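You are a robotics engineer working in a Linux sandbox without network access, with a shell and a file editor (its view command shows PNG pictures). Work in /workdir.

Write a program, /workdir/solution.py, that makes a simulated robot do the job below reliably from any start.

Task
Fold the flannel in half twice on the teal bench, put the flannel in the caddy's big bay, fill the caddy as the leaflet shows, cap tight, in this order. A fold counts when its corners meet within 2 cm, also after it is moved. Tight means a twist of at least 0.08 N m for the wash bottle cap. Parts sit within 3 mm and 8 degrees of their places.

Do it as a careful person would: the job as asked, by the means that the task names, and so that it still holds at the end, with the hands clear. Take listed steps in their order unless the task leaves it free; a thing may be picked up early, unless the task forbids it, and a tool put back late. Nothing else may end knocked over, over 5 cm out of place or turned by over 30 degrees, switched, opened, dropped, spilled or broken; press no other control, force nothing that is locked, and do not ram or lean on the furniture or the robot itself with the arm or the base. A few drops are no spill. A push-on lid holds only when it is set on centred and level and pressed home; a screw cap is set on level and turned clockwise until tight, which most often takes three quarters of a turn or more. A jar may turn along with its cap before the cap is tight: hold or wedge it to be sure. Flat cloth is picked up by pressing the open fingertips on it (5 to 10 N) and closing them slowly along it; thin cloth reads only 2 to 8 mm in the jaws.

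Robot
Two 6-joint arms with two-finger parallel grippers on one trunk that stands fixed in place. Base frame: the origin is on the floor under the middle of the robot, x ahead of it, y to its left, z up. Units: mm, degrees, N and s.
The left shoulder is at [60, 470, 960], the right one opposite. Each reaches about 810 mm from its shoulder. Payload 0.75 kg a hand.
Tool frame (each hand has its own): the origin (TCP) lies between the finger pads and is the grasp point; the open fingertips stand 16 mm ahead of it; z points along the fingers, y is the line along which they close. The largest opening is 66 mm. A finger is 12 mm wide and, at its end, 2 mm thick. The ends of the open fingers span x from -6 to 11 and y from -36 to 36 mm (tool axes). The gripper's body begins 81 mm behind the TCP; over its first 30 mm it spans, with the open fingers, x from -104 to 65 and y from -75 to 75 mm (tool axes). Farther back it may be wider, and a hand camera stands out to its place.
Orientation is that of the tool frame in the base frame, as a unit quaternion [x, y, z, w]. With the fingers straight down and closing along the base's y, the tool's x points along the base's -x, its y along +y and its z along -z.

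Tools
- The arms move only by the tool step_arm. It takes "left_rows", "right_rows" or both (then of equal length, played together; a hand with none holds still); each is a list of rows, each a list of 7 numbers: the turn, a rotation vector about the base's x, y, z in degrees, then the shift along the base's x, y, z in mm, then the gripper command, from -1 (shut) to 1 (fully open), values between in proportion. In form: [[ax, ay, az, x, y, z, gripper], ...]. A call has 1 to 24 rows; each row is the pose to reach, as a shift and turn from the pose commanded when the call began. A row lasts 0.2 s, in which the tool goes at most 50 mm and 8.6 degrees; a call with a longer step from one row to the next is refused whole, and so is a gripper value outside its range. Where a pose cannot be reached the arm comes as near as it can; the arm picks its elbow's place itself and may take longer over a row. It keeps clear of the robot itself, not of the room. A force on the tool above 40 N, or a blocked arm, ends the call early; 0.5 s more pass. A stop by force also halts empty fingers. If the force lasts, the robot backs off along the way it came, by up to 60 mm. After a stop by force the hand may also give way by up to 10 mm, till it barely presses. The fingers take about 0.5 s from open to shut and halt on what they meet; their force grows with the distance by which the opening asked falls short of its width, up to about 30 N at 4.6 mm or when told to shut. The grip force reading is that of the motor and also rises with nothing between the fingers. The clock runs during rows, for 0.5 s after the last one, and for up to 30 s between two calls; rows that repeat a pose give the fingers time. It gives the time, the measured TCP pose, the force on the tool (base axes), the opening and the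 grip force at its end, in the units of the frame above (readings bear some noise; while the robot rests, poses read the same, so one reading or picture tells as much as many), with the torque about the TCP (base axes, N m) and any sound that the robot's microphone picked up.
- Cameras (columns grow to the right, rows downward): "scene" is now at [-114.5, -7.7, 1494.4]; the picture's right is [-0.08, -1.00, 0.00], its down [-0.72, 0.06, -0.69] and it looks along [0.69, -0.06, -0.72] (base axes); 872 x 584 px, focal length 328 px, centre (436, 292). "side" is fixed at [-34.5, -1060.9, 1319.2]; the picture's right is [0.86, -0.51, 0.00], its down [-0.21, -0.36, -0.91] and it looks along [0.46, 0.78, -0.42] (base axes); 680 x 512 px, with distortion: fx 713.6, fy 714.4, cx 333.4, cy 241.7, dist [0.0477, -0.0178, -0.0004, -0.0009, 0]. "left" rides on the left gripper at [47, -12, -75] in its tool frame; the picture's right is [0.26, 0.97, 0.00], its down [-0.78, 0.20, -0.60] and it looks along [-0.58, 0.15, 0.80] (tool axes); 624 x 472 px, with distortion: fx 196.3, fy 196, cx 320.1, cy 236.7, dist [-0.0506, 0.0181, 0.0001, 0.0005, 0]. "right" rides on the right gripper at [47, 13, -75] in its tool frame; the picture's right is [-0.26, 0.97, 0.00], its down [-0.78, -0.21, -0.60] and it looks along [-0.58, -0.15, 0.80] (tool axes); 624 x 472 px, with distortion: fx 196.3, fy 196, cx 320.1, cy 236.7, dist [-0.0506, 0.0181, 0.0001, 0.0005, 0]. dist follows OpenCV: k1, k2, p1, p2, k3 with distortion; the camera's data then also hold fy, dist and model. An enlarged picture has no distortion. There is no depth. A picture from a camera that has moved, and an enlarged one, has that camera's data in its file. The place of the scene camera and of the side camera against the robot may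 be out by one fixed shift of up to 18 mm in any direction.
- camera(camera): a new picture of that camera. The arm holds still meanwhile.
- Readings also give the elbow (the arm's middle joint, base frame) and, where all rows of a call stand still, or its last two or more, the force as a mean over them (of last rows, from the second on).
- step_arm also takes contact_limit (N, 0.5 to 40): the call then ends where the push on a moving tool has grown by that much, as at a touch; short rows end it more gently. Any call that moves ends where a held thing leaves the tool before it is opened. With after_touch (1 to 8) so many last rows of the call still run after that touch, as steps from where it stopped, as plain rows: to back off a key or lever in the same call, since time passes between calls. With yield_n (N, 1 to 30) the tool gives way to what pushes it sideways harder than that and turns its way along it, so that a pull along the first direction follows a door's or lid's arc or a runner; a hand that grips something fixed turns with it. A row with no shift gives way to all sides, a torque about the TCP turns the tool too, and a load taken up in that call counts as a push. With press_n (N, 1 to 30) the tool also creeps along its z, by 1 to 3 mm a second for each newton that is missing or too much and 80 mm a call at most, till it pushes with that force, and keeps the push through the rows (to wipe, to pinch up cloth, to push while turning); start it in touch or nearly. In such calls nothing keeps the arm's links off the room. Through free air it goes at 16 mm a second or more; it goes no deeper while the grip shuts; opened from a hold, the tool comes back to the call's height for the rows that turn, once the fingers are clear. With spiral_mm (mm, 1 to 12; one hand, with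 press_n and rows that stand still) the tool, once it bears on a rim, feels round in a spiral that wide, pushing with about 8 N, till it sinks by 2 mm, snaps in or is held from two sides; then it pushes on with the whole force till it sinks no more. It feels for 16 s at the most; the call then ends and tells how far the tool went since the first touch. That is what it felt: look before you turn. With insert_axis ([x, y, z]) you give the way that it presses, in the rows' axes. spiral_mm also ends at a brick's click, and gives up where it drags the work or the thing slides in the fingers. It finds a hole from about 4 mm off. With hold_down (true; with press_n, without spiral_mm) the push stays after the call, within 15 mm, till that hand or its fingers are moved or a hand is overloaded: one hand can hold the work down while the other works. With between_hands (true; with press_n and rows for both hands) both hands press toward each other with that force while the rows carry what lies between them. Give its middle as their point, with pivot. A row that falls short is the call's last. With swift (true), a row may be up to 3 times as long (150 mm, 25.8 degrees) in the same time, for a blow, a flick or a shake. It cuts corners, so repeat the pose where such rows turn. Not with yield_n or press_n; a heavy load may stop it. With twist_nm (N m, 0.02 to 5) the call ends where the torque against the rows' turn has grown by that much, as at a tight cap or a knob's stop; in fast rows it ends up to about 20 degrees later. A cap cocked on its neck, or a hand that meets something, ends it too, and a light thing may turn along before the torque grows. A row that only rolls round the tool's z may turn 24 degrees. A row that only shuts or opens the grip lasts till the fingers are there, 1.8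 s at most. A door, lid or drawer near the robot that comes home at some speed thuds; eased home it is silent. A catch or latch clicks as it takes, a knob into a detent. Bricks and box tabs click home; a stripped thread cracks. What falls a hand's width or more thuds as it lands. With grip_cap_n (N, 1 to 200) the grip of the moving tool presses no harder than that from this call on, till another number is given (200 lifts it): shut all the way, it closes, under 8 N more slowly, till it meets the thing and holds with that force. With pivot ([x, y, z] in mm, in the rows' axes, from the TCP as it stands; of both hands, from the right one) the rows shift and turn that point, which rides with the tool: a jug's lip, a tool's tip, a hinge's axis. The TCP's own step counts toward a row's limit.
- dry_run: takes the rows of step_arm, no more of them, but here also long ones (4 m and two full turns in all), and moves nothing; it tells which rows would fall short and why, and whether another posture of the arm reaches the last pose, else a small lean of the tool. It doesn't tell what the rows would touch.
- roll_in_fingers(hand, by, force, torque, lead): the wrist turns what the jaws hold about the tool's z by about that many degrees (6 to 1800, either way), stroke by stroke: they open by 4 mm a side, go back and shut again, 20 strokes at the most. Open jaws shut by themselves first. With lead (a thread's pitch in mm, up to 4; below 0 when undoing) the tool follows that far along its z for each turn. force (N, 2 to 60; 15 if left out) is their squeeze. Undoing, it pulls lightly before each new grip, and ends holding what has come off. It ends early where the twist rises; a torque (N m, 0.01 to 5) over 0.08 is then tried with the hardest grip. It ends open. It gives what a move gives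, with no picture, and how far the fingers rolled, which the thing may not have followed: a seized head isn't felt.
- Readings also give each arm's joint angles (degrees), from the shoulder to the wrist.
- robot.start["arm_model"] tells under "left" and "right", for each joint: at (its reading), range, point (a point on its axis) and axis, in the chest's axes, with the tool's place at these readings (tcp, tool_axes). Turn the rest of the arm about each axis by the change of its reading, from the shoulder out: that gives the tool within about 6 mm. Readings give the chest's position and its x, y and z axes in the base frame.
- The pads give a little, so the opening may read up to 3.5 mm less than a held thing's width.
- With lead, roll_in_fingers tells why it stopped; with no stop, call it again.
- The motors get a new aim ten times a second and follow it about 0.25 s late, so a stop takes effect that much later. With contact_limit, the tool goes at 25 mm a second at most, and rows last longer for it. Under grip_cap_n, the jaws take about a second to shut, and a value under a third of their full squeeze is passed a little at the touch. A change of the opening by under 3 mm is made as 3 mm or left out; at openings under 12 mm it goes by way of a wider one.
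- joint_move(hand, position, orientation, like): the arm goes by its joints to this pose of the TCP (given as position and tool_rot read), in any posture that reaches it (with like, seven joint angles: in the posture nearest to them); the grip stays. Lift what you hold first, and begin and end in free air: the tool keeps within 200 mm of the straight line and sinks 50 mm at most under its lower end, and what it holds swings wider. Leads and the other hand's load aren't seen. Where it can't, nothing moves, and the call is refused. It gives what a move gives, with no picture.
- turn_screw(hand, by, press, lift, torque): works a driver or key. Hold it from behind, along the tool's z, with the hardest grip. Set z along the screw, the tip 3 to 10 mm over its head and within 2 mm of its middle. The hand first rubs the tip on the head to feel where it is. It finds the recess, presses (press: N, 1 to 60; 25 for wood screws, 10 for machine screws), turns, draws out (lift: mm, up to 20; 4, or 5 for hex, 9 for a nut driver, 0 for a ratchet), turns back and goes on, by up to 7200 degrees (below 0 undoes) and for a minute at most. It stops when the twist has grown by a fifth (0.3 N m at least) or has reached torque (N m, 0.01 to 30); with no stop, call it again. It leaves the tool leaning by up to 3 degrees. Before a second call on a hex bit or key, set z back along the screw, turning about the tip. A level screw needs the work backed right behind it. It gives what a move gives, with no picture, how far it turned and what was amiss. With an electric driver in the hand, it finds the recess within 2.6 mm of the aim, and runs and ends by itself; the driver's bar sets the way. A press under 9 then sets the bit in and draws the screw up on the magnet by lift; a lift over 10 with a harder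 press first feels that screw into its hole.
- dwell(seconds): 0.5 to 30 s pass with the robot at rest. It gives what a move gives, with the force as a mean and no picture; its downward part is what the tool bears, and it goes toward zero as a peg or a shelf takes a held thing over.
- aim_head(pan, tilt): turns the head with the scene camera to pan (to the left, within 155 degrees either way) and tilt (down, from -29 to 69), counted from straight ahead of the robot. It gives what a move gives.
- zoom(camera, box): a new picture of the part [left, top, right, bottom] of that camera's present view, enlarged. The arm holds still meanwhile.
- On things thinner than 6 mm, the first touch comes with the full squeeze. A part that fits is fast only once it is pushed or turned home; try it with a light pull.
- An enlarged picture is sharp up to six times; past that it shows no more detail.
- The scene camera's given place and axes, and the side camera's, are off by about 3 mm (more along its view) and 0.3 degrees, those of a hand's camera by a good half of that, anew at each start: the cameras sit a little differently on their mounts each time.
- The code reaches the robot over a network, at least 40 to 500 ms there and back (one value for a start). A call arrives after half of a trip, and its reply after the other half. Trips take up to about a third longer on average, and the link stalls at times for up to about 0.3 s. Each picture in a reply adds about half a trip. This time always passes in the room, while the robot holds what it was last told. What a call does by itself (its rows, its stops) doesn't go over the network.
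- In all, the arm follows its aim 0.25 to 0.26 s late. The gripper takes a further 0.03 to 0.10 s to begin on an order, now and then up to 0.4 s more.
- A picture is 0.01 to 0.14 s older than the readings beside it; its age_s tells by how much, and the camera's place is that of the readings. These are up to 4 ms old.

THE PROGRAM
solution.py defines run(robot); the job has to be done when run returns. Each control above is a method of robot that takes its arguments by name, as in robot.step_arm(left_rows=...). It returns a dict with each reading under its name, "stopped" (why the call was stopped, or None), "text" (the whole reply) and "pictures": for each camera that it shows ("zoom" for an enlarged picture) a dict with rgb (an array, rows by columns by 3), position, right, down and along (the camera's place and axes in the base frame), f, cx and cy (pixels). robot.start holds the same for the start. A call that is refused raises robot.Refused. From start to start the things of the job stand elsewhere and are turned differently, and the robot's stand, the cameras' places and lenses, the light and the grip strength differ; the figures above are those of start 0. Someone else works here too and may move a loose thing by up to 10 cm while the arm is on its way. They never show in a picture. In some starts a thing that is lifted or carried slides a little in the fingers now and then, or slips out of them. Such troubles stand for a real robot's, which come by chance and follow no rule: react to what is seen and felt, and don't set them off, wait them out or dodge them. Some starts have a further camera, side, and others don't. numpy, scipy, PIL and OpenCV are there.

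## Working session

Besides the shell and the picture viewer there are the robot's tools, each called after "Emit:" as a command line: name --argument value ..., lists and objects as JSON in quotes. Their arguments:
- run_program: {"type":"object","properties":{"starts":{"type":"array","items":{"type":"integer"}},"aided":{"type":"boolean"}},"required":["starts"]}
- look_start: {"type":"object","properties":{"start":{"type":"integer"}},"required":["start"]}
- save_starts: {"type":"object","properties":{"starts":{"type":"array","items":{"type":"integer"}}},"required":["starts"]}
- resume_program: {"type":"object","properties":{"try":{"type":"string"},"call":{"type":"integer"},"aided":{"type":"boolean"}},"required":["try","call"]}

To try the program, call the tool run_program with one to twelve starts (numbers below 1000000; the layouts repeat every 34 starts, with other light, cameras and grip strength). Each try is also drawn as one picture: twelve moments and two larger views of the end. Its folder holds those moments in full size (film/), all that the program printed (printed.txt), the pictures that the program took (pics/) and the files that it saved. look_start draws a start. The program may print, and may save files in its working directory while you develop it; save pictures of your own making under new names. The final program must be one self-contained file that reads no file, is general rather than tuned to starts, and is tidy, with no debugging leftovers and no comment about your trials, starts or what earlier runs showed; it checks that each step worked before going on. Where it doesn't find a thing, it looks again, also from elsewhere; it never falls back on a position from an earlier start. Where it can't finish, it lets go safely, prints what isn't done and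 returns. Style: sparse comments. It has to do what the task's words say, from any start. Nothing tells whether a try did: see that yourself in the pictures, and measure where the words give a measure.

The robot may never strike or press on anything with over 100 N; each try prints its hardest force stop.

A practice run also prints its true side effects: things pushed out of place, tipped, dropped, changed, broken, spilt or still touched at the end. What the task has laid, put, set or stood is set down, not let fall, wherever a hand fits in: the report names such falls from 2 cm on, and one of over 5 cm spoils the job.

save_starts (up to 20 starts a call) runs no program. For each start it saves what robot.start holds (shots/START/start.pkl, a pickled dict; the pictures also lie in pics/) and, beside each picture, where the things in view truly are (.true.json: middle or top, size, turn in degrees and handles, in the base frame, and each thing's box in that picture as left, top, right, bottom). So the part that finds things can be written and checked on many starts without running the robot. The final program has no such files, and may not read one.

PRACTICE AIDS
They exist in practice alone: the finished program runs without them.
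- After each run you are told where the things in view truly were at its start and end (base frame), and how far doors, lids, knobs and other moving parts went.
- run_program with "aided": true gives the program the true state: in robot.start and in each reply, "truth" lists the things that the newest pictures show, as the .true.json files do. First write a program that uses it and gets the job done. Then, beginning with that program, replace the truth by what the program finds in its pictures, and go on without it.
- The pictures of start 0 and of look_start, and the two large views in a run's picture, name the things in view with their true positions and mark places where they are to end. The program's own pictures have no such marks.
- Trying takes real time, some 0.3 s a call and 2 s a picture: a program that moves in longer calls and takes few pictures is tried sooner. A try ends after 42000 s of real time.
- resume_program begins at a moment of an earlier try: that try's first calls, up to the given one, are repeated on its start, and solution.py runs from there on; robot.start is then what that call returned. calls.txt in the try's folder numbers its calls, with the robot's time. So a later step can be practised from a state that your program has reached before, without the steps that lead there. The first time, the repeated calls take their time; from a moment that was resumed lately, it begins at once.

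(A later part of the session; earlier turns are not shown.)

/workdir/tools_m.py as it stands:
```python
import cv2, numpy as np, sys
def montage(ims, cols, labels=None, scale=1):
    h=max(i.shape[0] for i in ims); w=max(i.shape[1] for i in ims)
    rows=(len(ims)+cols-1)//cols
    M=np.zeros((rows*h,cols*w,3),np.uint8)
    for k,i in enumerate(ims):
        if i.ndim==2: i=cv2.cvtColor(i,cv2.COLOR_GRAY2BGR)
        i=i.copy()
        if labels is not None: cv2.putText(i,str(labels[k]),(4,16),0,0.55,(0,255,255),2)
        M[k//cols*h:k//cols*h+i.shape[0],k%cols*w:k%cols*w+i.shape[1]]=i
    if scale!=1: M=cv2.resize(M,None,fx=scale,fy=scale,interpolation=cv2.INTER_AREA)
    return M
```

View /workdir/tmp/m0.png

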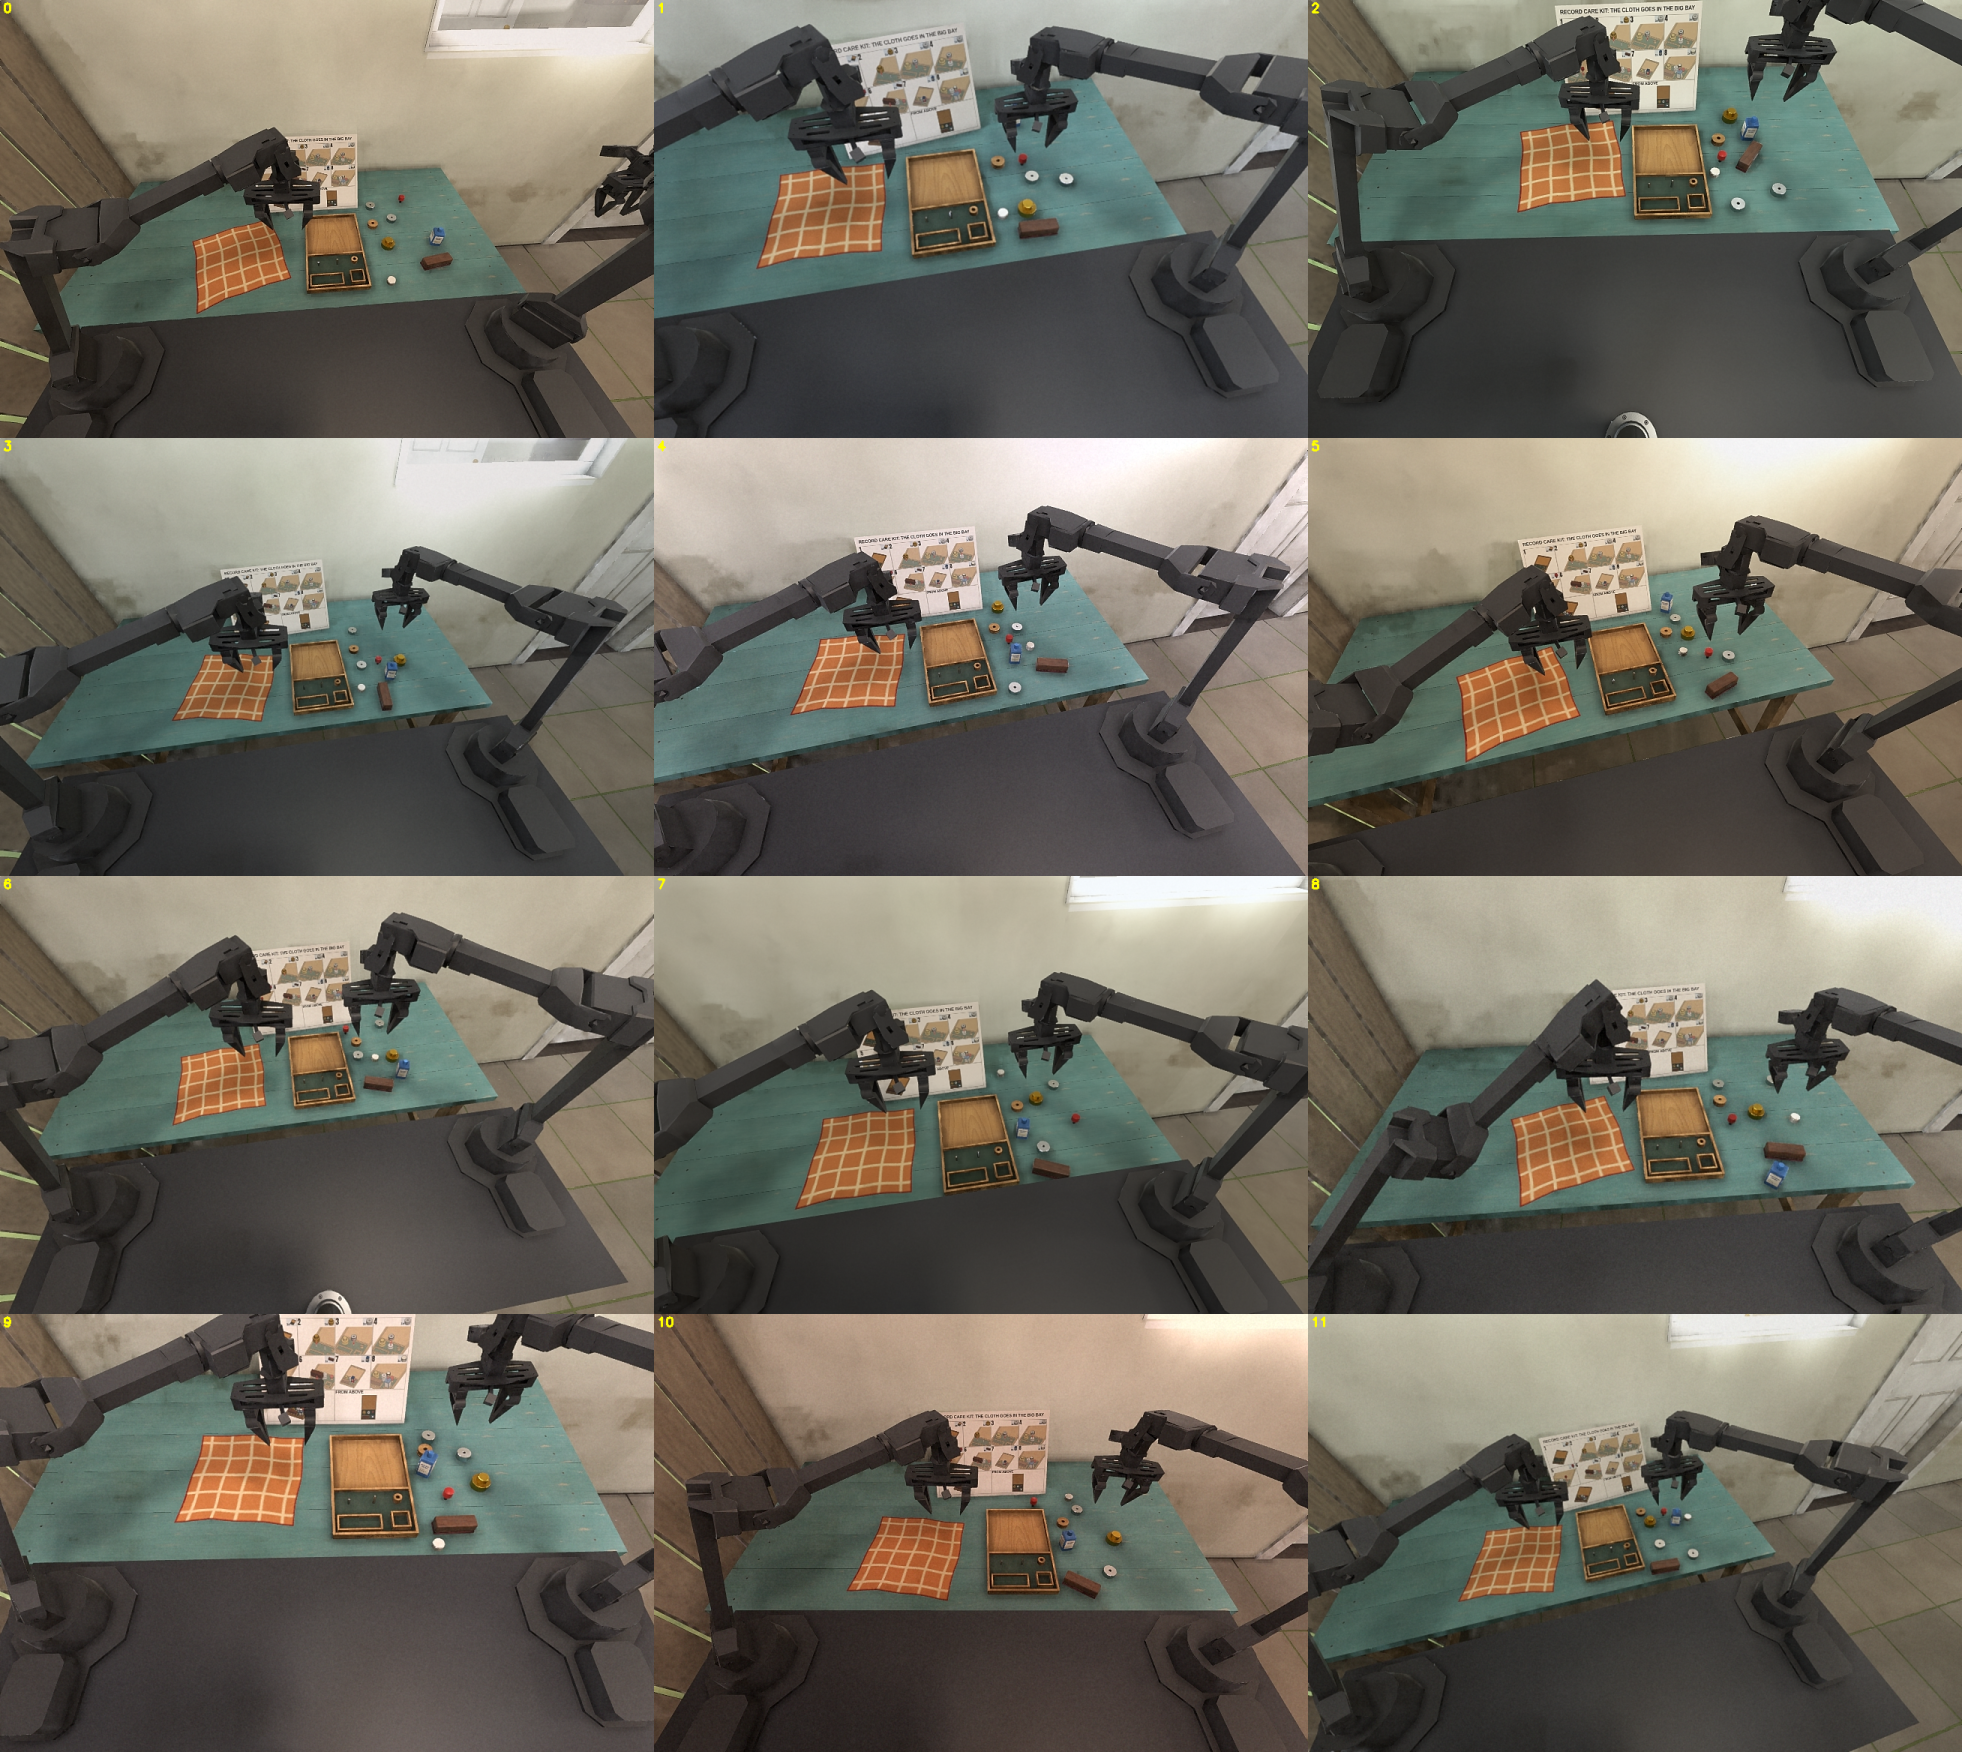

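```bash
cd /workdir && python3 - <<'E'
import json,pickle
for k in range(34):
    d=pickle.load(open(f'/workdir/shots/{k}/start.pkl','rb'))
    T={}
    for c in d['pictures']:
        t=json.load(open(f'/workdir/shots/{k}/pics/000_{c}.true.json'))
        for th in t['things']:
            T[(th['name'],tuple(th.get('centre',th.get('top',[]))))]=th
    s=''
    for (n,c),th in sorted(T.items()):
        if n in("caddy's big bay","teal bench"): continue
        s+=f" {n.split()[-1][:5]}({c[0]:.0f},{c[1]:.0f})"
        if n=='record care caddy': s+=f"y{th['yaw']:.0f}"
        if n=='flannel':
            import numpy as np
            C=np.array(th['own_corners']); e=C[1]-C[0]; s+=f"a{(np.degrees(np.arctan2(e[1],e[0]))+45)%90-45:.0f}"
    print(k,s, d['pictures']['scene']['position'], d['pictures']['side']['position'])
E
cat > solution.py <<'E'
import numpy as np, cv2, pickle
def proj(p,P):
    d=np.array(P,float)-p['position']
    return p['cx']+p['f']*d@p['right']/(d@p['along']), p['cy']+p['f']*d@p['down']/(d@p['along'])
def run(robot):
    s=robot.start
    print(s.keys()); print(s.get('truth'))
    T={t['name']:t for t in s['truth']} if isinstance(s['truth'],list) else None
    print(dir(robot))
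    lp=np.array(s['left_position']); rp=np.array(s['right_position'])
    dl=np.array([330,600,1100])-lp; dr=np.array([330,-640,1100])-rp
    r=robot.step_arm(left_rows=[[0,0,0,*(dl*(i+1)/20),1] for i in range(20)], right_rows=[[0,0,0,*(dr*(i+1)/20),1] for i in range(20)])
    print(r['text']); print(list(r['pictures']))
    r=robot.aim_head(pan=-5,tilt=48)
    print(r['text']); print(list(r['pictures']))
    r=robot.camera(camera='scene')
    print(r['text'])
    p=r['pictures']['scene']
    c=np.array(T['record care caddy']['centre'])
    def z(P,w):
        u,v=proj(p,P)
        r=robot.zoom(camera='scene',box=[int(u-w),int(v-w*0.67),int(u+w),int(v+w*0.67)])
        print(r['text']); print({k:(v.shape if k=='rgb' else v) for k,v in r['pictures']['zoom'].items()})
    z(c+[290,20,110],110)
    for dy in (-75,0,75):
        for dz in (60,170):
            z(c+[290+(dz-110)*0.3,20+dy,dz],40)
    z(c,100)
    z(c+[-90,0,0],60)
    z(c+[0,-260,0],130)
E
```

```text
0  flann(431,273)a20 caddy(435,-70)y-90 bottl(443,-451) weigh(442,-272) adapt(570,-318) adapt(652,-247) brush(673,-386) brush(349,-418) cap(291,-245) [-114.5   -7.7 1494.4] [  -34.5 -1060.9  1319.2]
1  stand(545,-185) flann(464,303)a-1 caddy(435,-20)y-90 bottl(713,-272) weigh(364,-228) adapt(444,-363) adapt(470,-269) brush(531,-256) brush(295,-239) cap(359,-161) [-127.1  -13.9 1479.5] [ 357.1 -871.3 1087.2]
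2  stand(545,-285) flann(479,171)a9 caddy(435,-120)y-90 bottl(564,-380) weigh(645,-340) adapt(305,-300) adapt(351,-424) brush(466,-280) brush(469,-365) cap(417,-254) [-132.2   -1.8 1473.1] [ 288.8 -953.5 1065.2]
3  stand(595,-235) flann(491,261)a-9 caddy(485,-70)y-90 bottl(439,-342) weigh(504,-406) adapt(501,-245) adapt(714,-255) brush(508,-315) brush(344,-290) cap(394,-219) [-116.1  -12.8 1492.9] [  227.2 -1194.6  1365.4]
4  stand(595,-235) flann(519,258)a-7 caddy(485,-70)y-90 bottl(440,-266) weigh(704,-278) adapt(324,-231) adapt(578,-318) brush(517,-269) brush(380,-375) cap(482,-336) [-120.9  -19.8 1488.1] [ 214.3 -873.8 1147.4]
5  flann(511,173)a12 caddy(535,-170)y-90 bottl(774,-379) weigh(617,-405) adapt(484,-492) adapt(705,-390) brush(503,-429) brush(376,-417) cap(541,-359) [-117.6  -23.4 1493.7] [ 321.  -958.3 1251.7]
6  stand(595,-235) flann(492,287)a6 caddy(485,-70)y-90 bottl(409,-362) weigh(497,-355) adapt(519,-226) adapt(686,-356) brush(657,-205) brush(372,-266) cap(499,-288) [-126.3  -12.2 1480. ] [  216.7 -1204.6  1235.9]
7  stand(495,-235) flann(402,266)a-0 caddy(385,-70)y-90 bottl(383,-223) weigh(517,-308) adapt(320,-273) adapt(575,-392) brush(401,-404) brush(242,-269) cap(670,-215) [-115.8  -14.4 1493.7] [ -120.1 -1105.2  1367.3]
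8  stand(595,-335) flann(473,139)a16 caddy(485,-170)y-90 bottl(300,-397) weigh(536,-434) adapt(672,-350) adapt(678,-541) brush(502,-345) brush(380,-457) cap(505,-545) [-112.2   -7.6 1498. ] [  136.9 -1323.8  1322.6]
9  stand(545,-285) flann(475,216)a-3 caddy(435,-120)y-90 bottl(475,-273) weigh(428,-413) adapt(529,-392) adapt(599,-304) brush(384,-315) brush(295,-314) cap(245,-268) [-1.3140e+02 -1.4000e+00  1.4739e+03] [   77.5 -1245.1  1186.9]
10  stand(545,-285) flann(421,226)a-6 caddy(435,-120)y-90 bottl(445,-276) weigh(472,-442) adapt(342,-390) adapt(607,-348) brush(637,-192) brush(295,-291) cap(676,-333) [-1.180e+02  3.000e-01  1.489e+03] [ 160.8 -924.7 1166.3]
11  stand(595,-235) flann(491,264)a-8 caddy(485,-70)y-90 bottl(507,-358) weigh(528,-256) adapt(334,-360) adapt(408,-257) brush(559,-325) brush(307,-242) cap(516,-416) [-120.   -22.6 1490. ] [   34.5 -1139.3  1431.2]
12  stand(545,-185) flann(404,316)a8 caddy(435,-20)y-90 bottl(432,-247) weigh(525,-363) adapt(508,-288) adapt(608,-189) brush(255,-187) brush(287,-282) cap(344,-208) [-114.7  -14.7 1495.4] [  36.5 -796.4 1244. ]
13  stand(495,-235) flann(407,221)a11 leafl(683,13) caddy(385,-70)y-90 bottl(326,-277) weigh(357,-422) adapt(404,-323) adapt(646,-256) brush(387,-259) brush(253,-323) cap(611,-397) [-135.5  -19.7 1472.7] [  64.6 -868.1 1204.9]
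14  stand(545,-335) flann(460,183)a24 caddy(435,-170)y-90 bottl(419,-541) weigh(484,-365) adapt(284,-338) adapt(546,-468) brush(744,-343) brush(311,-475) cap(661,-367) [-124.3  -12.  1482.1] [ -83.3 -880.3 1183.8]
15  stand(545,-185) flann(414,344)a1 leafl(761,34) caddy(435,-20)y-90 bottl(458,-365) weigh(426,-211) adapt(407,-293) adapt(500,-294) brush(687,-267) brush(275,-199) cap(323,-340) [-132.9   -6.3 1472.8] [ 153.8 -817.2 1243.8]
16  stand(595,-335) flann(510,160)a-9 caddy(485,-170)y-90 bottl(411,-506) weigh(733,-388) adapt(557,-454) adapt(727,-311) brush(323,-355) brush(442,-346) cap(648,-427) [-117.8  -11.1 1490.1] [ -45.1 -768.4 1229.9]
17  stand(545,-285) flann(463,261)a-3 caddy(435,-120)y-90 bottl(352,-278) weigh(451,-300) adapt(363,-364) adapt(560,-449) brush(491,-452) brush(268,-326) cap(665,-250) [-112.2  -10.5 1498.6] [  19.8 -913.3 1076.4]
18  stand(545,-285) flann(422,201)a-3 caddy(435,-120)y-90 bottl(697,-412) weigh(394,-280) adapt(485,-509) adapt(555,-444) brush(543,-384) brush(360,-385) cap(659,-267) [-1.2000e+02  5.0000e-01  1.4862e+03] [  21.9 -907.6 1122.1]
19  stand(545,-285) flann(423,195)a14 leafl(745,10) caddy(435,-120)y-90 bottl(674,-456) weigh(672,-331) adapt(516,-359) adapt(540,-457) brush(482,-425) brush(399,-279) cap(292,-382) [-1.132e+02  1.200e+00  1.496e+03] [  32.  -878.2 1062.6]
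20  stand(595,-235) flann(503,263)a-1 caddy(485,-70)y-90 bottl(547,-338) weigh(412,-226) adapt(522,-241) adapt(615,-374) brush(662,-252) brush(325,-317) cap(611,-441) [-130.9   -6.4 1474.6] [  68.4 -885.  1115.7]
21  stand(545,-185) flann(445,311)a12 caddy(435,-20)y-90 bottl(291,-369) weigh(514,-371) adapt(566,-266) adapt(694,-199) brush(599,-180) brush(394,-310) cap(402,-213) [-122.8   -2.8 1483. ] [  570.4 -1158.7  1079.3]
22  stand(545,-185) flann(457,353)a10 caddy(435,-20)y-90 bottl(445,-243) weigh(620,-204) adapt(417,-315) adapt(609,-391) brush(498,-343) brush(435,-164) cap(339,-261) [-112.    -7.4 1498.3] [ 185.3 -855.1 1087.7]
23  stand(545,-285) flann(464,167)a7 caddy(435,-120)y-90 bottl(290,-285) weigh(687,-331) adapt(524,-483) adapt(534,-359) brush(451,-405) brush(306,-458) cap(375,-263) [-1.1490e+02  6.0000e-01  1.4933e+03] [  95.1 -961.3 1174.3]
24  stand(495,-235) flann(406,283)a18 leafl(716,76) caddy(385,-70)y-90 bottl(569,-226) weigh(655,-370) adapt(318,-422) adapt(381,-317) brush(253,-250) brush(486,-302) cap(305,-262) [-127.2   -2.4 1478.1] [  524.8 -1120.7  1322.7]
25  flann(523,164)a-6 caddy(485,-170)y-90 bottl(358,-417) weigh(377,-331) adapt(612,-452) adapt(698,-523) brush(659,-376) brush(292,-351) cap(464,-332) [-1.1660e+02  1.4000e+00  1.4908e+03] [ -194.  -1070.9  1098.5]
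26  flann(490,331)a-0 caddy(435,-20)y-90 bottl(324,-290) weigh(461,-201) adapt(450,-307) adapt(676,-297) brush(334,-211) brush(263,-243) cap(591,-342) [-126.7   -6.8 1478.9] [  44.1  851.1 1232.4]
27  stand(595,-285) flann(488,252)a9 caddy(485,-120)y-90 bottl(451,-457) weigh(529,-315) adapt(420,-376) adapt(613,-378) brush(509,-414) brush(384,-271) cap(321,-330) [-123.1    2.6 1482.5] [ -44.1 -724.8 1264.3]
28  stand(595,-335) flann(492,115)a8 caddy(485,-170)y-90 bottl(290,-314) weigh(469,-522) adapt(569,-467) adapt(639,-419) brush(496,-316) brush(347,-338) cap(448,-422) [-127.9  -25.3 1481.5] [  130.2 -1355.4  1213.3]
29  stand(595,-235) flann(504,295)a-17 caddy(485,-70)y-90 bottl(437,-256) weigh(337,-250) adapt(527,-244) adapt(545,-431) brush(650,-312) brush(423,-326) cap(413,-438) [-115.   -11.5 1494.3] [ 435.9 -867.  1285.8]
30  stand(545,-285) flann(443,256)a15 leafl(749,38) caddy(435,-120)y-90 bottl(372,-451) weigh(388,-341) adapt(523,-446) adapt(617,-278) brush(275,-323) brush(661,-369) cap(372,-264) [-116.6   -6.9 1491.2] [ 578.7 -913.7 1064.7]
31  stand(545,-285) flann(469,215)a7 caddy(435,-120)y-90 bottl(604,-315) weigh(319,-301) adapt(410,-426) adapt(690,-420) brush(565,-463) brush(323,-381) cap(479,-288) [-133.8    7.5 1472.1] [ 303.8 -939.4 1208.3]
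32  flann(444,230)a21 caddy(435,-120)y-90 bottl(707,-359) weigh(610,-289) adapt(470,-488) adapt(484,-265) brush(383,-481) brush(359,-311) cap(424,-393) [-139.6  -17.  1468.7] [   36.4 -1144.3  1113.8]
33  stand(545,-185) flann(458,272)a1 caddy(435,-20)y-90 bottl(312,-208) weigh(326,-303) adapt(425,-211) adapt(617,-344) brush(510,-267) brush(648,-177) cap(409,-330) [-131.6  -18.7 1475.9] [ 123.5 -791.9 1104.9]
```

Emit:
run_program --starts '[9]' --aided true

```text
start 9: the program ran to its end; ended at 11 s after 13 calls; force stops 0; side effects: none; picture: runs/004_start9/film.png
truly, at the start (base frame, mm): flannel middle [475.0, 216.0, 741.0], its own corners [[327.0, 381.0, 741.0], [310.0, 80.0, 741.0], [613.0, 57.0, 741.0], [630.0, 358.0, 743.0]], 100% lying open; teal bench top [570.0, 30.0, 740.0], turned -90.0 degrees; caddy's big bay top [501.0, -120.0, 748.0], turned -90.0 degrees; velvet record brush middle [295.0, -314.0, 758.0], turned -89.0 degrees; record wash bottle middle [475.0, -273.0, 780.0], turned -32.0 degrees; record weight middle [428.0, -413.0, 758.0], turned -83.0 degrees; spindle adapter middle [529.0, -392.0, 749.0], turned 111.0 degrees; spindle adapter middle [599.0, -304.0, 749.0], turned 91.0 degrees; stylus brush middle [384.0, -315.0, 760.0], turned -133.0 degrees; wash bottle cap middle [245.0, -268.0, 749.0], turned -85.0 degrees; brush stand middle [545.0, -285.0, 749.0], turned 180.0 degrees; record care caddy middle [435.0, -120.0, 761.0], turned -90.0 degrees
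truly, at the end (base frame, mm): flannel middle [475.0, 216.0, 741.0], its own corners [[327.0, 381.0, 741.0], [310.0, 80.0, 741.0], [613.0, 57.0, 741.0], [630.0, 358.0, 743.0]], 100% lying open; teal bench top [570.0, 30.0, 740.0], turned -90.0 degrees; caddy's big bay top [501.0, -120.0, 748.0], turned -90.0 degrees; velvet record brush middle [295.0, -314.0, 758.0], turned -89.0 degrees; record wash bottle middle [475.0, -273.0, 780.0], turned -32.0 degrees; record weight middle [428.0, -413.0, 758.0], turned -83.0 degrees; spindle adapter middle [529.0, -392.0, 749.0], turned 111.0 degrees; spindle adapter middle [599.0, -304.0, 749.0], turned 91.0 degrees; stylus brush middle [384.0, -315.0, 760.0], turned -133.0 degrees; wash bottle cap middle [245.0, -268.0, 749.0], turned -85.0 degrees
6, 'cx': 0.0, 'cy': 1115.0, 'age_s': 0.037, 'rgb': (584, 872, 3)}
10.81 times; it has an f, cx and cy of its own
{'position': array([-116.6,   -7.9, 1491.4]), 'right': array([-0.0871, -0.9962,  0.    ]), 'down': array([-0.7411,  0.0648, -0.6683]), 'along': array([ 0.6657, -0.0582, -0.7439]), 'f': 4889.1, 'cx': -7.4, 'cy': 1633.0, 'age_s': 0.022, 'rgb': (584, 872, 3)}
10.90 times; it has an f, cx and cy of its own
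{'position': array([-116.6,   -7.9, 1491.4]), 'right': array([-0.0871, -0.9962,  0.    ]), 'down': array([-0.7411,  0.0648, -0.6683]), 'along': array([ 0.6657, -0.0582, -0.7439]), 'f': 4927.6, 'cx': 348.8, 'cy': 1093.2, 'age_s': 0.028, 'rgb': (584, 872, 3)}
10.90 times; it has an f, cx and cy of its own
{'position': array([-116.6,   -7.9, 1491.4]), 'right': array([-0.0871, -0.9962,  0.    ]), 'down': array([-0.7411,  0.0648, -0.6683]), 'along': array([ 0.6657, -0.0582, -0.7439]), 'f': 4927.6, 'cx': 359.7, 'cy': 1627.2, 'age_s': 0.033, 'rgb': (584, 872, 3)}
10.81 times; it has an f, cx and cy of its own
{'position': array([-116.6,   -7.9, 1491.4]), 'right': array([-0.0871, -0.9962,  0.    ]), 'down': array([-0.7411,  0.0648, -0.6683]), 'along': array([ 0.6657, -0.0582, -0.7439]), 'f': 4889.1, 'cx': 695.6, 'cy': 1070.7, 'age_s': 0.029, 'rgb': (584, 872, 3)}
10.81 times; it has an f, cx and cy of its own
{'position': array([-116.6,   -7.9, 1491.4]), 'right': array([-0.0871, -0.9962,  0.    ]), 'down': array([-0.7411,  0.0648, -0.6683]), 'along': array([ 0.6657, -0.0582, -0.7439]), 'f': 4889.1, 'cx': 728.0, 'cy': 1600.6, 'age_s': 0.041, 'rgb': (584, 872, 3)}
4.36 times; it has an f, cx and cy of its own
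{'position': array([-116.6,   -7.9, 1491.4]), 'right': array([-0.0871, -0.9962,  0.    ]), 'down': array([-0.7411,  0.0648, -0.6683]), 'along': array([ 0.6657, -0.0582, -0.7439]), 'f': 1970.2, 'cx': 300.9, 'cy': 139.5, 'age_s': 0.036, 'rgb': (584, 872, 3)}
7.21 times; it has an f, cx and cy of its own
{'position': array([-116.6,   -7.9, 1491.4]), 'right': array([-0.0871, -0.9962,  0.    ]), 'down': array([-0.7411,  0.0648, -0.6683]), 'along': array([ 0.6657, -0.0582, -0.7439]), 'f': 3259.4, 'cx': 169.2, 'cy': -230.7, 'age_s': 0.028, 'rgb': (584, 872, 3)}
3.35 times; it has an f, cx and cy of its own
{'position': array([-116.6,   -7.9, 1491.4]), 'right': array([-0.0871, -0.9962,  0.    ]), 'down': array([-0.7411,  0.0648, -0.6683]), 'along': array([ 0.6657, -0.0582, -0.7439]), 'f': 1516.2, 'cx': -87.2, 'cy': 204.8, 'age_s': 0.033, 'rgb': (584, 872, 3)}
```

```bash
cd /workdir && ls -R runs/004_start9; cat runs/004_start9/calls.txt; head -c 7000 runs/004_start9/printed.txt
```

```text
runs/004_start9:
calls.txt
film
film.png
pics
printed.txt
solution.py

runs/004_start9/film:
00_0s.png
01_0s.png
02_6s.png
03_6s.png
04_6s.png
05_6s.png
06_6s.png
07_6s.png
08_6s.png
09_6s.png
10_11s.png
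11_11s.png

runs/004_start9/pics:
000_left.json
000_left.png
000_right.json
000_right.png
000_scene.json
000_scene.png
000_side.json
000_side.png
004_scene.json
004_scene.png
005_zoom.json
005_zoom.png
006_zoom.json
006_zoom.png
007_zoom.json
007_zoom.png
008_zoom.json
008_zoom.png
009_zoom.json
009_zoom.png
010_zoom.json
010_zoom.png
011_zoom.json
011_zoom.png
012_zoom.json
012_zoom.png
013_zoom.json
013_zoom.png
014_zoom.json
014_zoom.png
1 4.7 s step_arm
2 6.1 s aim_head
3 6.4 s camera
4 6.8 s zoom
5 7.2 s zoom
6 7.7 s zoom
7 8.1 s zoom
8 8.5 s zoom
9 9.0 s zoom
10 9.4 s zoom
11 9.9 s zoom
12 10.3 s zoom
13 10.8 s zoom
dict_keys(['stopped', 'text', 'clock', 'left_position', 'left_tool_rot', 'left_wrist_force', 'left_wrist_torque', 'left_width', 'left_grasp_force', 'left_joint angles', 'left_elbow', 'right_position', 'right_tool_rot', 'right_wrist_force', 'right_wrist_torque', 'right_width', 'right_grasp_force', 'right_joint angles', 'right_elbow', 'chest position', 'chest axes', 'head pan, tilt', 'truth', 'pictures', 'arm_model'])
[{'name': 'flannel', 'centre': [475.0, 216.0, 741.0], 'corners': [[613.0, 57.0, 741.0], [630.0, 358.0, 743.0], [327.0, 381.0, 741.0], [310.0, 80.0, 741.0]], 'top_z': 744.0, 'own_corners': [[327.0, 381.0, 741.0], [310.0, 80.0, 741.0], [613.0, 57.0, 741.0], [630.0, 358.0, 743.0]], 'lies_open': 1.0}, {'name': 'teal bench', 'top': [570.0, 30.0, 740.0], 'size': [1480.0, 680.0], 'yaw': -90.0}, {'name': "caddy's big bay", 'top': [501.0, -120.0, 748.0], 'size': [192.0, 184.0], 'yaw': -90.0}, {'name': 'velvet record brush', 'centre': [295.0, -314.0, 758.0], 'size': [100.0, 34.0, 36.0], 'yaw': -89.0, 'tilt': 0, 'foot_top_z': [740.0, 776.0]}, {'name': 'record wash bottle', 'centre': [475.0, -273.0, 780.0], 'size': [36.0, 36.0, 80.0], 'yaw': -32.0, 'tilt':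 0, 'foot_top_z': [740.0, 820.0]}, {'name': 'record weight', 'centre': [428.0, -413.0, 758.0], 'size': [48.0, 48.0, 36.0], 'yaw': -83.0, 'tilt': 0, 'foot_top_z': [740.0, 776.0]}, {'name': 'spindle adapter', 'centre': [529.0, -392.0, 749.0], 'size': [38.0, 38.0, 18.0], 'yaw': 111.0, 'tilt': 0, 'foot_top_z': [740.0, 758.0]}, {'name': 'spindle adapter', 'centre': [599.0, -304.0, 749.0], 'size': [38.0, 38.0, 18.0], 'yaw': 91.0, 'tilt': 0, 'foot_top_z': [740.0, 758.0]}, {'name': 'stylus brush', 'centre': [384.0, -315.0, 760.0], 'size': [25.0, 25.0, 40.0], 'yaw': -133.0, 'tilt': 0, 'foot_top_z': [740.0, 780.0]}, {'name': 'wash bottle cap', 'centre': [245.0, -268.0, 749.0], 'size': [27.0, 27.0, 18.0], 'yaw': -85.0, 'tilt': 0, 'foot_top_z': [740.0, 758.0]}, {'name': 'brush stand', 'centre': [545.0, -285.0, 749.0], 'size': [40.0, 40.0, 18.0], 'yaw': 180.0, 'tilt': 0, 'foot_top_z': [740.0, 758.0]}, {'name': 'record care caddy', 'centre': [435.0, -120.0, 761.0], 'size': [206.0, 330.0, 43.0], 'yaw': -90.0, 'tilt': 0, 'foot_top_z': [740.0, 783.0]}]
['Refused', '__class__', '__copy__', '__deepcopy__', '__delattr__', '__dict__', '__dir__', '__doc__', '__eq__', '__firstlineno__', '__format__', '__ge__', '__getattr__', '__getattribute__', '__getstate__', '__gt__', '__hash__', '__init__', '__init_subclass__', '__le__', '__lt__', '__module__', '__ne__', '__new__', '__reduce__', '__reduce_ex__', '__repr__', '__setattr__', '__sizeof__', '__static_attributes__', '__str__', '__subclasshook__', '__weakref__', '_answer', '_n', 'start']
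clock: 4.7
left_position: [329.3, 596.9, 1104.2]
left_tool_rot: [0.002, 1.0, -0.006, -0.007]
left_wrist_force: [-4.3, -2.4, -3.4]
left_wrist_torque: [-0.03, -0.04, 0.08]
left_width: 66.1
left_grasp_force: 0.1
left_joint angles: [-25.3, -10.5, 0.0, 93.2, 0.2, 98.4, -25.5]
left_elbow: [63.1, 472.1, 1265.9]
right_position: [331.0, -636.0, 1100.7]
right_tool_rot: [-0.001, 1.0, 0.006, -0.008]
right_wrist_force: [-3.9, 2.7, -3.5]
right_wrist_torque: [-0.03, -0.07, -0.1]
right_width: 66.1
right_grasp_force: 0.1
right_joint angles: [-31.6, -6.8, 0.0, 90.0, 0.1, 97.9, -31.7]
right_elbow: [80.1, -481.9, 1265.0]
left joints allow a turn about the tool's z of: [150.0, -200.0]
right joints allow a turn about the tool's z of: [200.0, -140.0]
chest position: [-0.1, 0.1, 959.9]
chest axes: [[1.0, 0.0, 0.0], [0.0, 1.0, 0.0], [0.0, 0.0, 1.0]]
head pan, tilt: [-1.1, 60.1]
[]
clock: 6.1
left_position: [329.8, 597.2, 1104.4]
left_tool_rot: [0.003, 1.0, -0.005, -0.007]
left_wrist_force: [-3.5, -2.5, -3.1]
left_wrist_torque: [0.0, -0.04, 0.05]
left_width: 66.1
left_grasp_force: 0.0
left_joint angles: [-25.3, -10.4, 0.0, 93.0, 0.2, 98.4, -25.6]
left_elbow: [63.9, 472.3, 1266.0]
right_position: [331.1, -636.3, 1100.8]
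right_tool_rot: [-0.001, 1.0, 0.006, -0.008]
right_wrist_force: [-3.2, 3.1, -3.2]
right_wrist_torque: [0.0, -0.03, -0.12]
right_width: 66.1
right_grasp_force: 0.0
right_joint angles: [-31.6, -6.7, 0.0, 89.9, 0.1, 98.0, -31.7]
right_elbow: [79.9, -483.1, 1264.9]
chest position: [-0.1, 0.1, 959.9]
chest axes: [[1.0, 0.0, 0.0], [0.0, 1.0, 0.0], [0.0, 0.0, 1.0]]
head pan, tilt: [-5.0, 48.1]
[]
taken
3.95 times; it has an f, cx and cy of its own
{'position': array([-116.6,   -7.9, 1491.4]), 'right': array([-0.0871, -0.9962,  0.    ]), 'down': array([-0.7411,  0.0648, -0.6683]), 'along': array([ 0.6657, -0.0582, -0.7439]), 'f': 1783.9, 'cx': 404.4, 'cy': 666.9, 'age_s': 0.018, 'rgb': (584, 872, 3)}
10.90 times; it has an f, cx and cy of its own
{'position': array([-116.6,   -7.9, 1491.4]), 'right': array([-0.0871, -0.9962,  0.    ]), 'down': array([-0.7411,  0.0648, -0.6683]), 'along': array([ 0.6657, -0.0582, -0.7439]), 'f': 4927.6, 'cx': 0.0, 'cy': 1115.0, 'age_s': 0.037, 'rgb': (584, 872, 3)}
10.81 times; it has an f, cx and cy of its own
{'position': array([-116.6,   -7.9, 1491.4]), 'right': array([-0.0871, -0.9962,  0.    ]), 'down': array([-0.7411,  0.0648, -0.6683]), 'along': array([ 0.6657, -0.0582, -0.7439]), 'f': 4889.1, 'cx': -7.4, 'cy': 1633.0, 'age_s': 0.022, 'rgb': (584, 872, 3)}
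10.90 times; it has an f, cx and cy of its own
{'position': array([-116.6,   -7.9, 1491.4]), 'right': array([-0.0871, -0.9962,  0.    ]), 'down': array([-0.7411,  0.0648, -0.6683]), 'along': array([ 0.6657, -0.0582, -0.7439]), 'f': 4927.6, 'cx': 348.8, 'cy': 1093.2, 'age_s': 0.028, 'rgb': (584, 872, 3)}
10.90 times; it has an f, cx and cy of its own
{'position': array([-116.6,   -7.9, 1491.4]), 'right': array([-0.0871, -0.9962,  0.    ]), 'down': array([-0.7411,  0.0648, -0.6683]), 'along': array([ 0.6657, -0.0582, -0.7439]), 'f': 4927.6, 'cx': 359.7, 'cy': 1627.2, 'age_s': 0.033, 'rgb': (584, 872, 3)}
10.81 times; it has an f, cx and cy of its own
{'position': array([-116.6,   -7.9, 1491.4]), 'right': array([-0.0871, -0.9962,  0.    ]), 'down': array([-0.7411,  0.0648, -0.6683]), 'along': array([ 0.6657, -0.0582, -0.7439]), 'f': 4889.1, 'cx': 695.6, 'cy': 1070.7, 'age_s': 0.029, 'rgb': (584, 872, 3)}
10.81 times; it has an f, cx and cy of its own
{'position': array([-116.6,   -7.9, 1491.4]), 'right': array([-0.0871, -0.9962,  0.    ]), 'down': array([-0.7411,  0.0648, -0.6683]), 'along': array([ 0.6657, -0.0582, -0.7439]), 'f': 4889.1, 'cx': 728.0, 'cy': 1600.6, 'age_s': 0.041, 'rgb': (584, 872, 3)}
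4.36 times; it has an f, cx and cy of its own
{'position': array([-116.6,   -7.9, 1491.4]), 'right': array([-0.0871, -0.9962,  0.    ]), 'down': array([-0.7411,  0.0648, -0.6683]), 'along': array([ 0.6657, -0.0582, -0.7439]), 'f': 1970.2, 'cx': 300.9, 'cy': 139.5, 'age_s': 0.036, 'rgb': (584, 872, 3)}
7.21 times; it has an f, cx and cy of its own
{'position': array([-116.6,   -7.9, 1491.4]), 'right': array([-0.0871, -0.9962,  0.    ]), 'down': array([-0.7411,  0.0648, -0.6683]), 'along': array([ 0.6657, -0.0582, -0.7439]), 'f': 3259.4, 'cx':
```

View /workdir/runs/004_start9/pics/005_zoom.png

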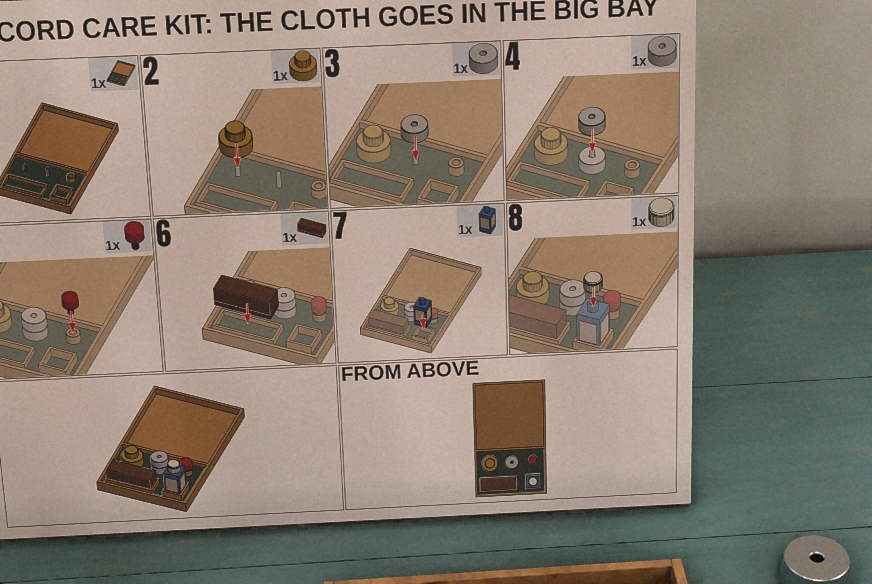

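View /workdir/runs/004_start9/pics/013_zoom.png

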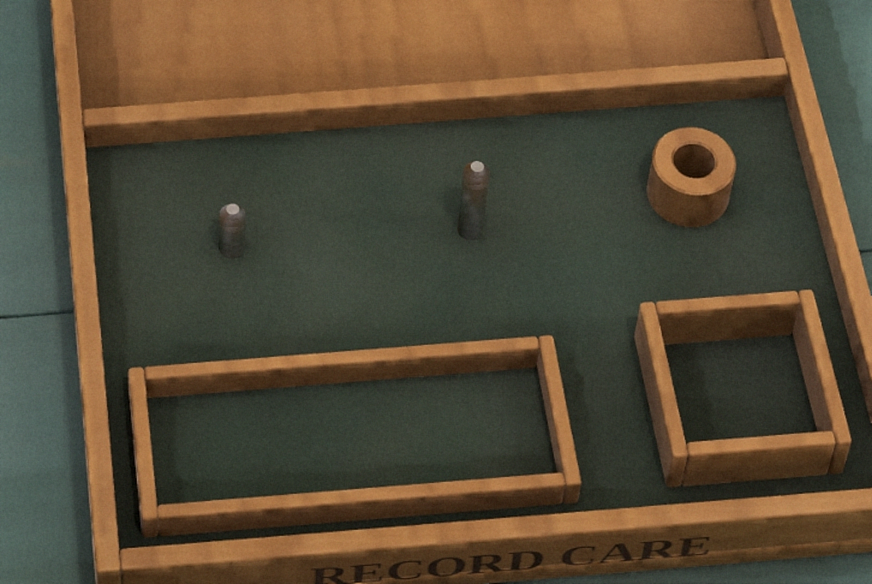

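View /workdir/runs/004_start9/pics/014_zoom.png

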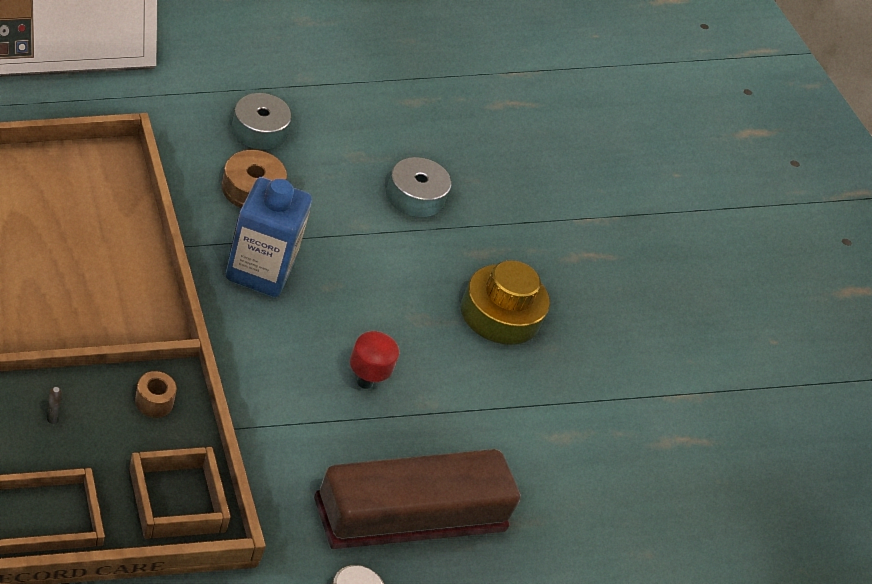

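```bash
cd /workdir && python3 -c "
from tools_m import *
ims=[cv2.imread(f'runs/004_start9/pics/{k:03d}_zoom.png') for k in (11,9,7,10,8,6)]
cv2.imwrite('tmp/a.png',montage(ims,3,None,0.75))
"
```

```text
(no output)
```

View /workdir/tmp/a.png

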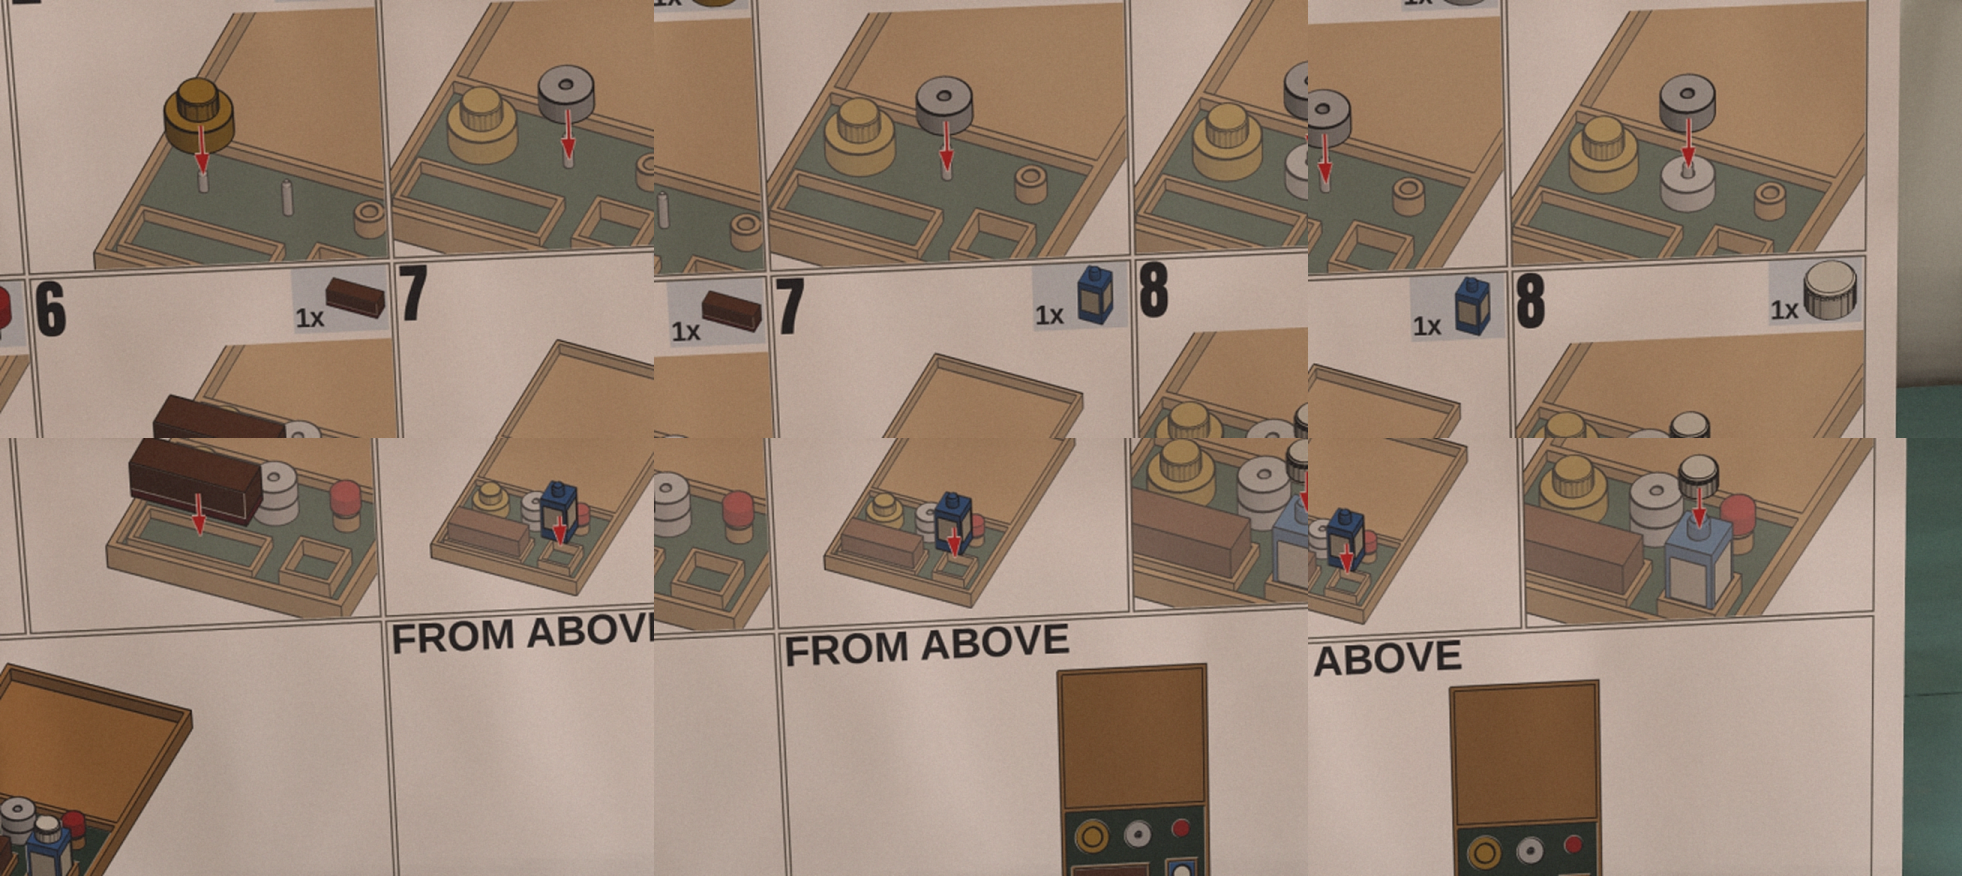

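```bash
cd /workdir
cat > solution.py <<'E'
import numpy as np, cv2, pickle, time
from scipy.spatial.transform import Rotation as Rot
DOWN=np.diag([-1.,1.,-1.])
LOG=[]
def strip(r):
    return {k:v for k,v in r.items() if k not in('text',)}
class Arm:
    def __init__(s,robot,side):
        s.robot=robot; s.side=side; s.r=robot.start
        s.p=np.array(s.r[side+'_position']); s.R=DOWN.copy(); s.g=1
    def rows(s,P,Rs,**kw):
        rows=[[*np.degrees(Rot.from_matrix(R@s.R.T).as_rotvec()),*(p-s.p),s.g] for p,R in zip(P,Rs)]
        s.r=s.robot.step_arm(**{s.side+'_rows':[[float(x) for x in r] for r in rows]},**kw)
        s.p=np.array(P[-1],float); s.R=Rs[-1]
        LOG.append(dict(kind='move',side=s.side,p=s.p.copy(),R=s.R.copy(),r=strip(s.r)))
        if s.r['stopped']: print('STOP',s.r['text'])
        return s.r
    def go(s,p,R,hold=2):
        p=np.array(p,float); rv=Rot.from_matrix(R@s.R.T).as_rotvec()
        n=int(max(1,np.ceil(np.linalg.norm(p-s.p)/40),np.ceil(np.degrees(np.linalg.norm(rv))/8)))
        P=[s.p+(p-s.p)*min(1,(i+1)/n) for i in range(n+hold)]; Rs=[Rot.from_rotvec(rv*min(1,(i+1)/n)).as_matrix()@s.R for i in range(n+hold)]
        for i in range(0,len(P),24): s.rows(P[i:i+24],Rs[i:i+24])
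    def show(s,tag=''):
        r=s.r; R=Rot.from_quat(r[s.side+'_tool_rot']).as_matrix()
        print(tag,'err',np.round(np.array(r[s.side+'_position'])-s.p,1),np.round(np.degrees(Rot.from_matrix(R@s.R.T).as_rotvec()),1),'F',r[s.side+'_wrist_force'],r[s.side+'_wrist_torque'],'q',r[s.side+'_joint angles'])
    def pic(s):
        r=s.robot.camera(camera=s.side)
        LOG.append(dict(kind='pic',side=s.side,p=s.p.copy(),R=s.R.copy(),r=strip(r),last=strip(s.r)))
def ori(yaw,tx=0,ty=0):
    return Rot.from_rotvec(np.radians([tx,ty,0])).as_matrix()@Rot.from_euler('z',yaw,degrees=True).as_matrix()@DOWN
def run(robot):
    s=robot.start
    LOG.append(dict(kind='start',r=strip(s)))
    T={t['name']:t for t in s['truth']}
    c=np.array(T['record care caddy']['centre']); c[2]=740
    L=Arm(robot,'left'); R=Arm(robot,'right')
    L.go([330,560,1050],DOWN); L.show()
    rng=np.random.default_rng(1)
    for A,sg in ((R,-1),(L,1)):
        sh=np.array([60,470*sg,960.])
        for k in range(22):
            for _ in range(1000):
                p=c+[rng.uniform(-150,60),rng.uniform(-130,130)+sg*60,rng.uniform(110,220) if k%3 else 110]
                if sg==1 or p[1]>c[1]-50: p[2]-=25
                yaw=rng.uniform(-70,70)-sg*20; tx,ty=rng.uniform(-1,1,2)*(25 if k%2 else 0)
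                M=ori(yaw,tx,ty)
                if np.linalg.norm(p-200*M[:,2]-sh)<585: break
            A.go(p,M); A.show(k); A.pic()
        A.go([330,560*sg,1050],DOWN)
    pickle.dump(LOG,open('log.pkl','wb'))
E
```

```text
(no output)
```

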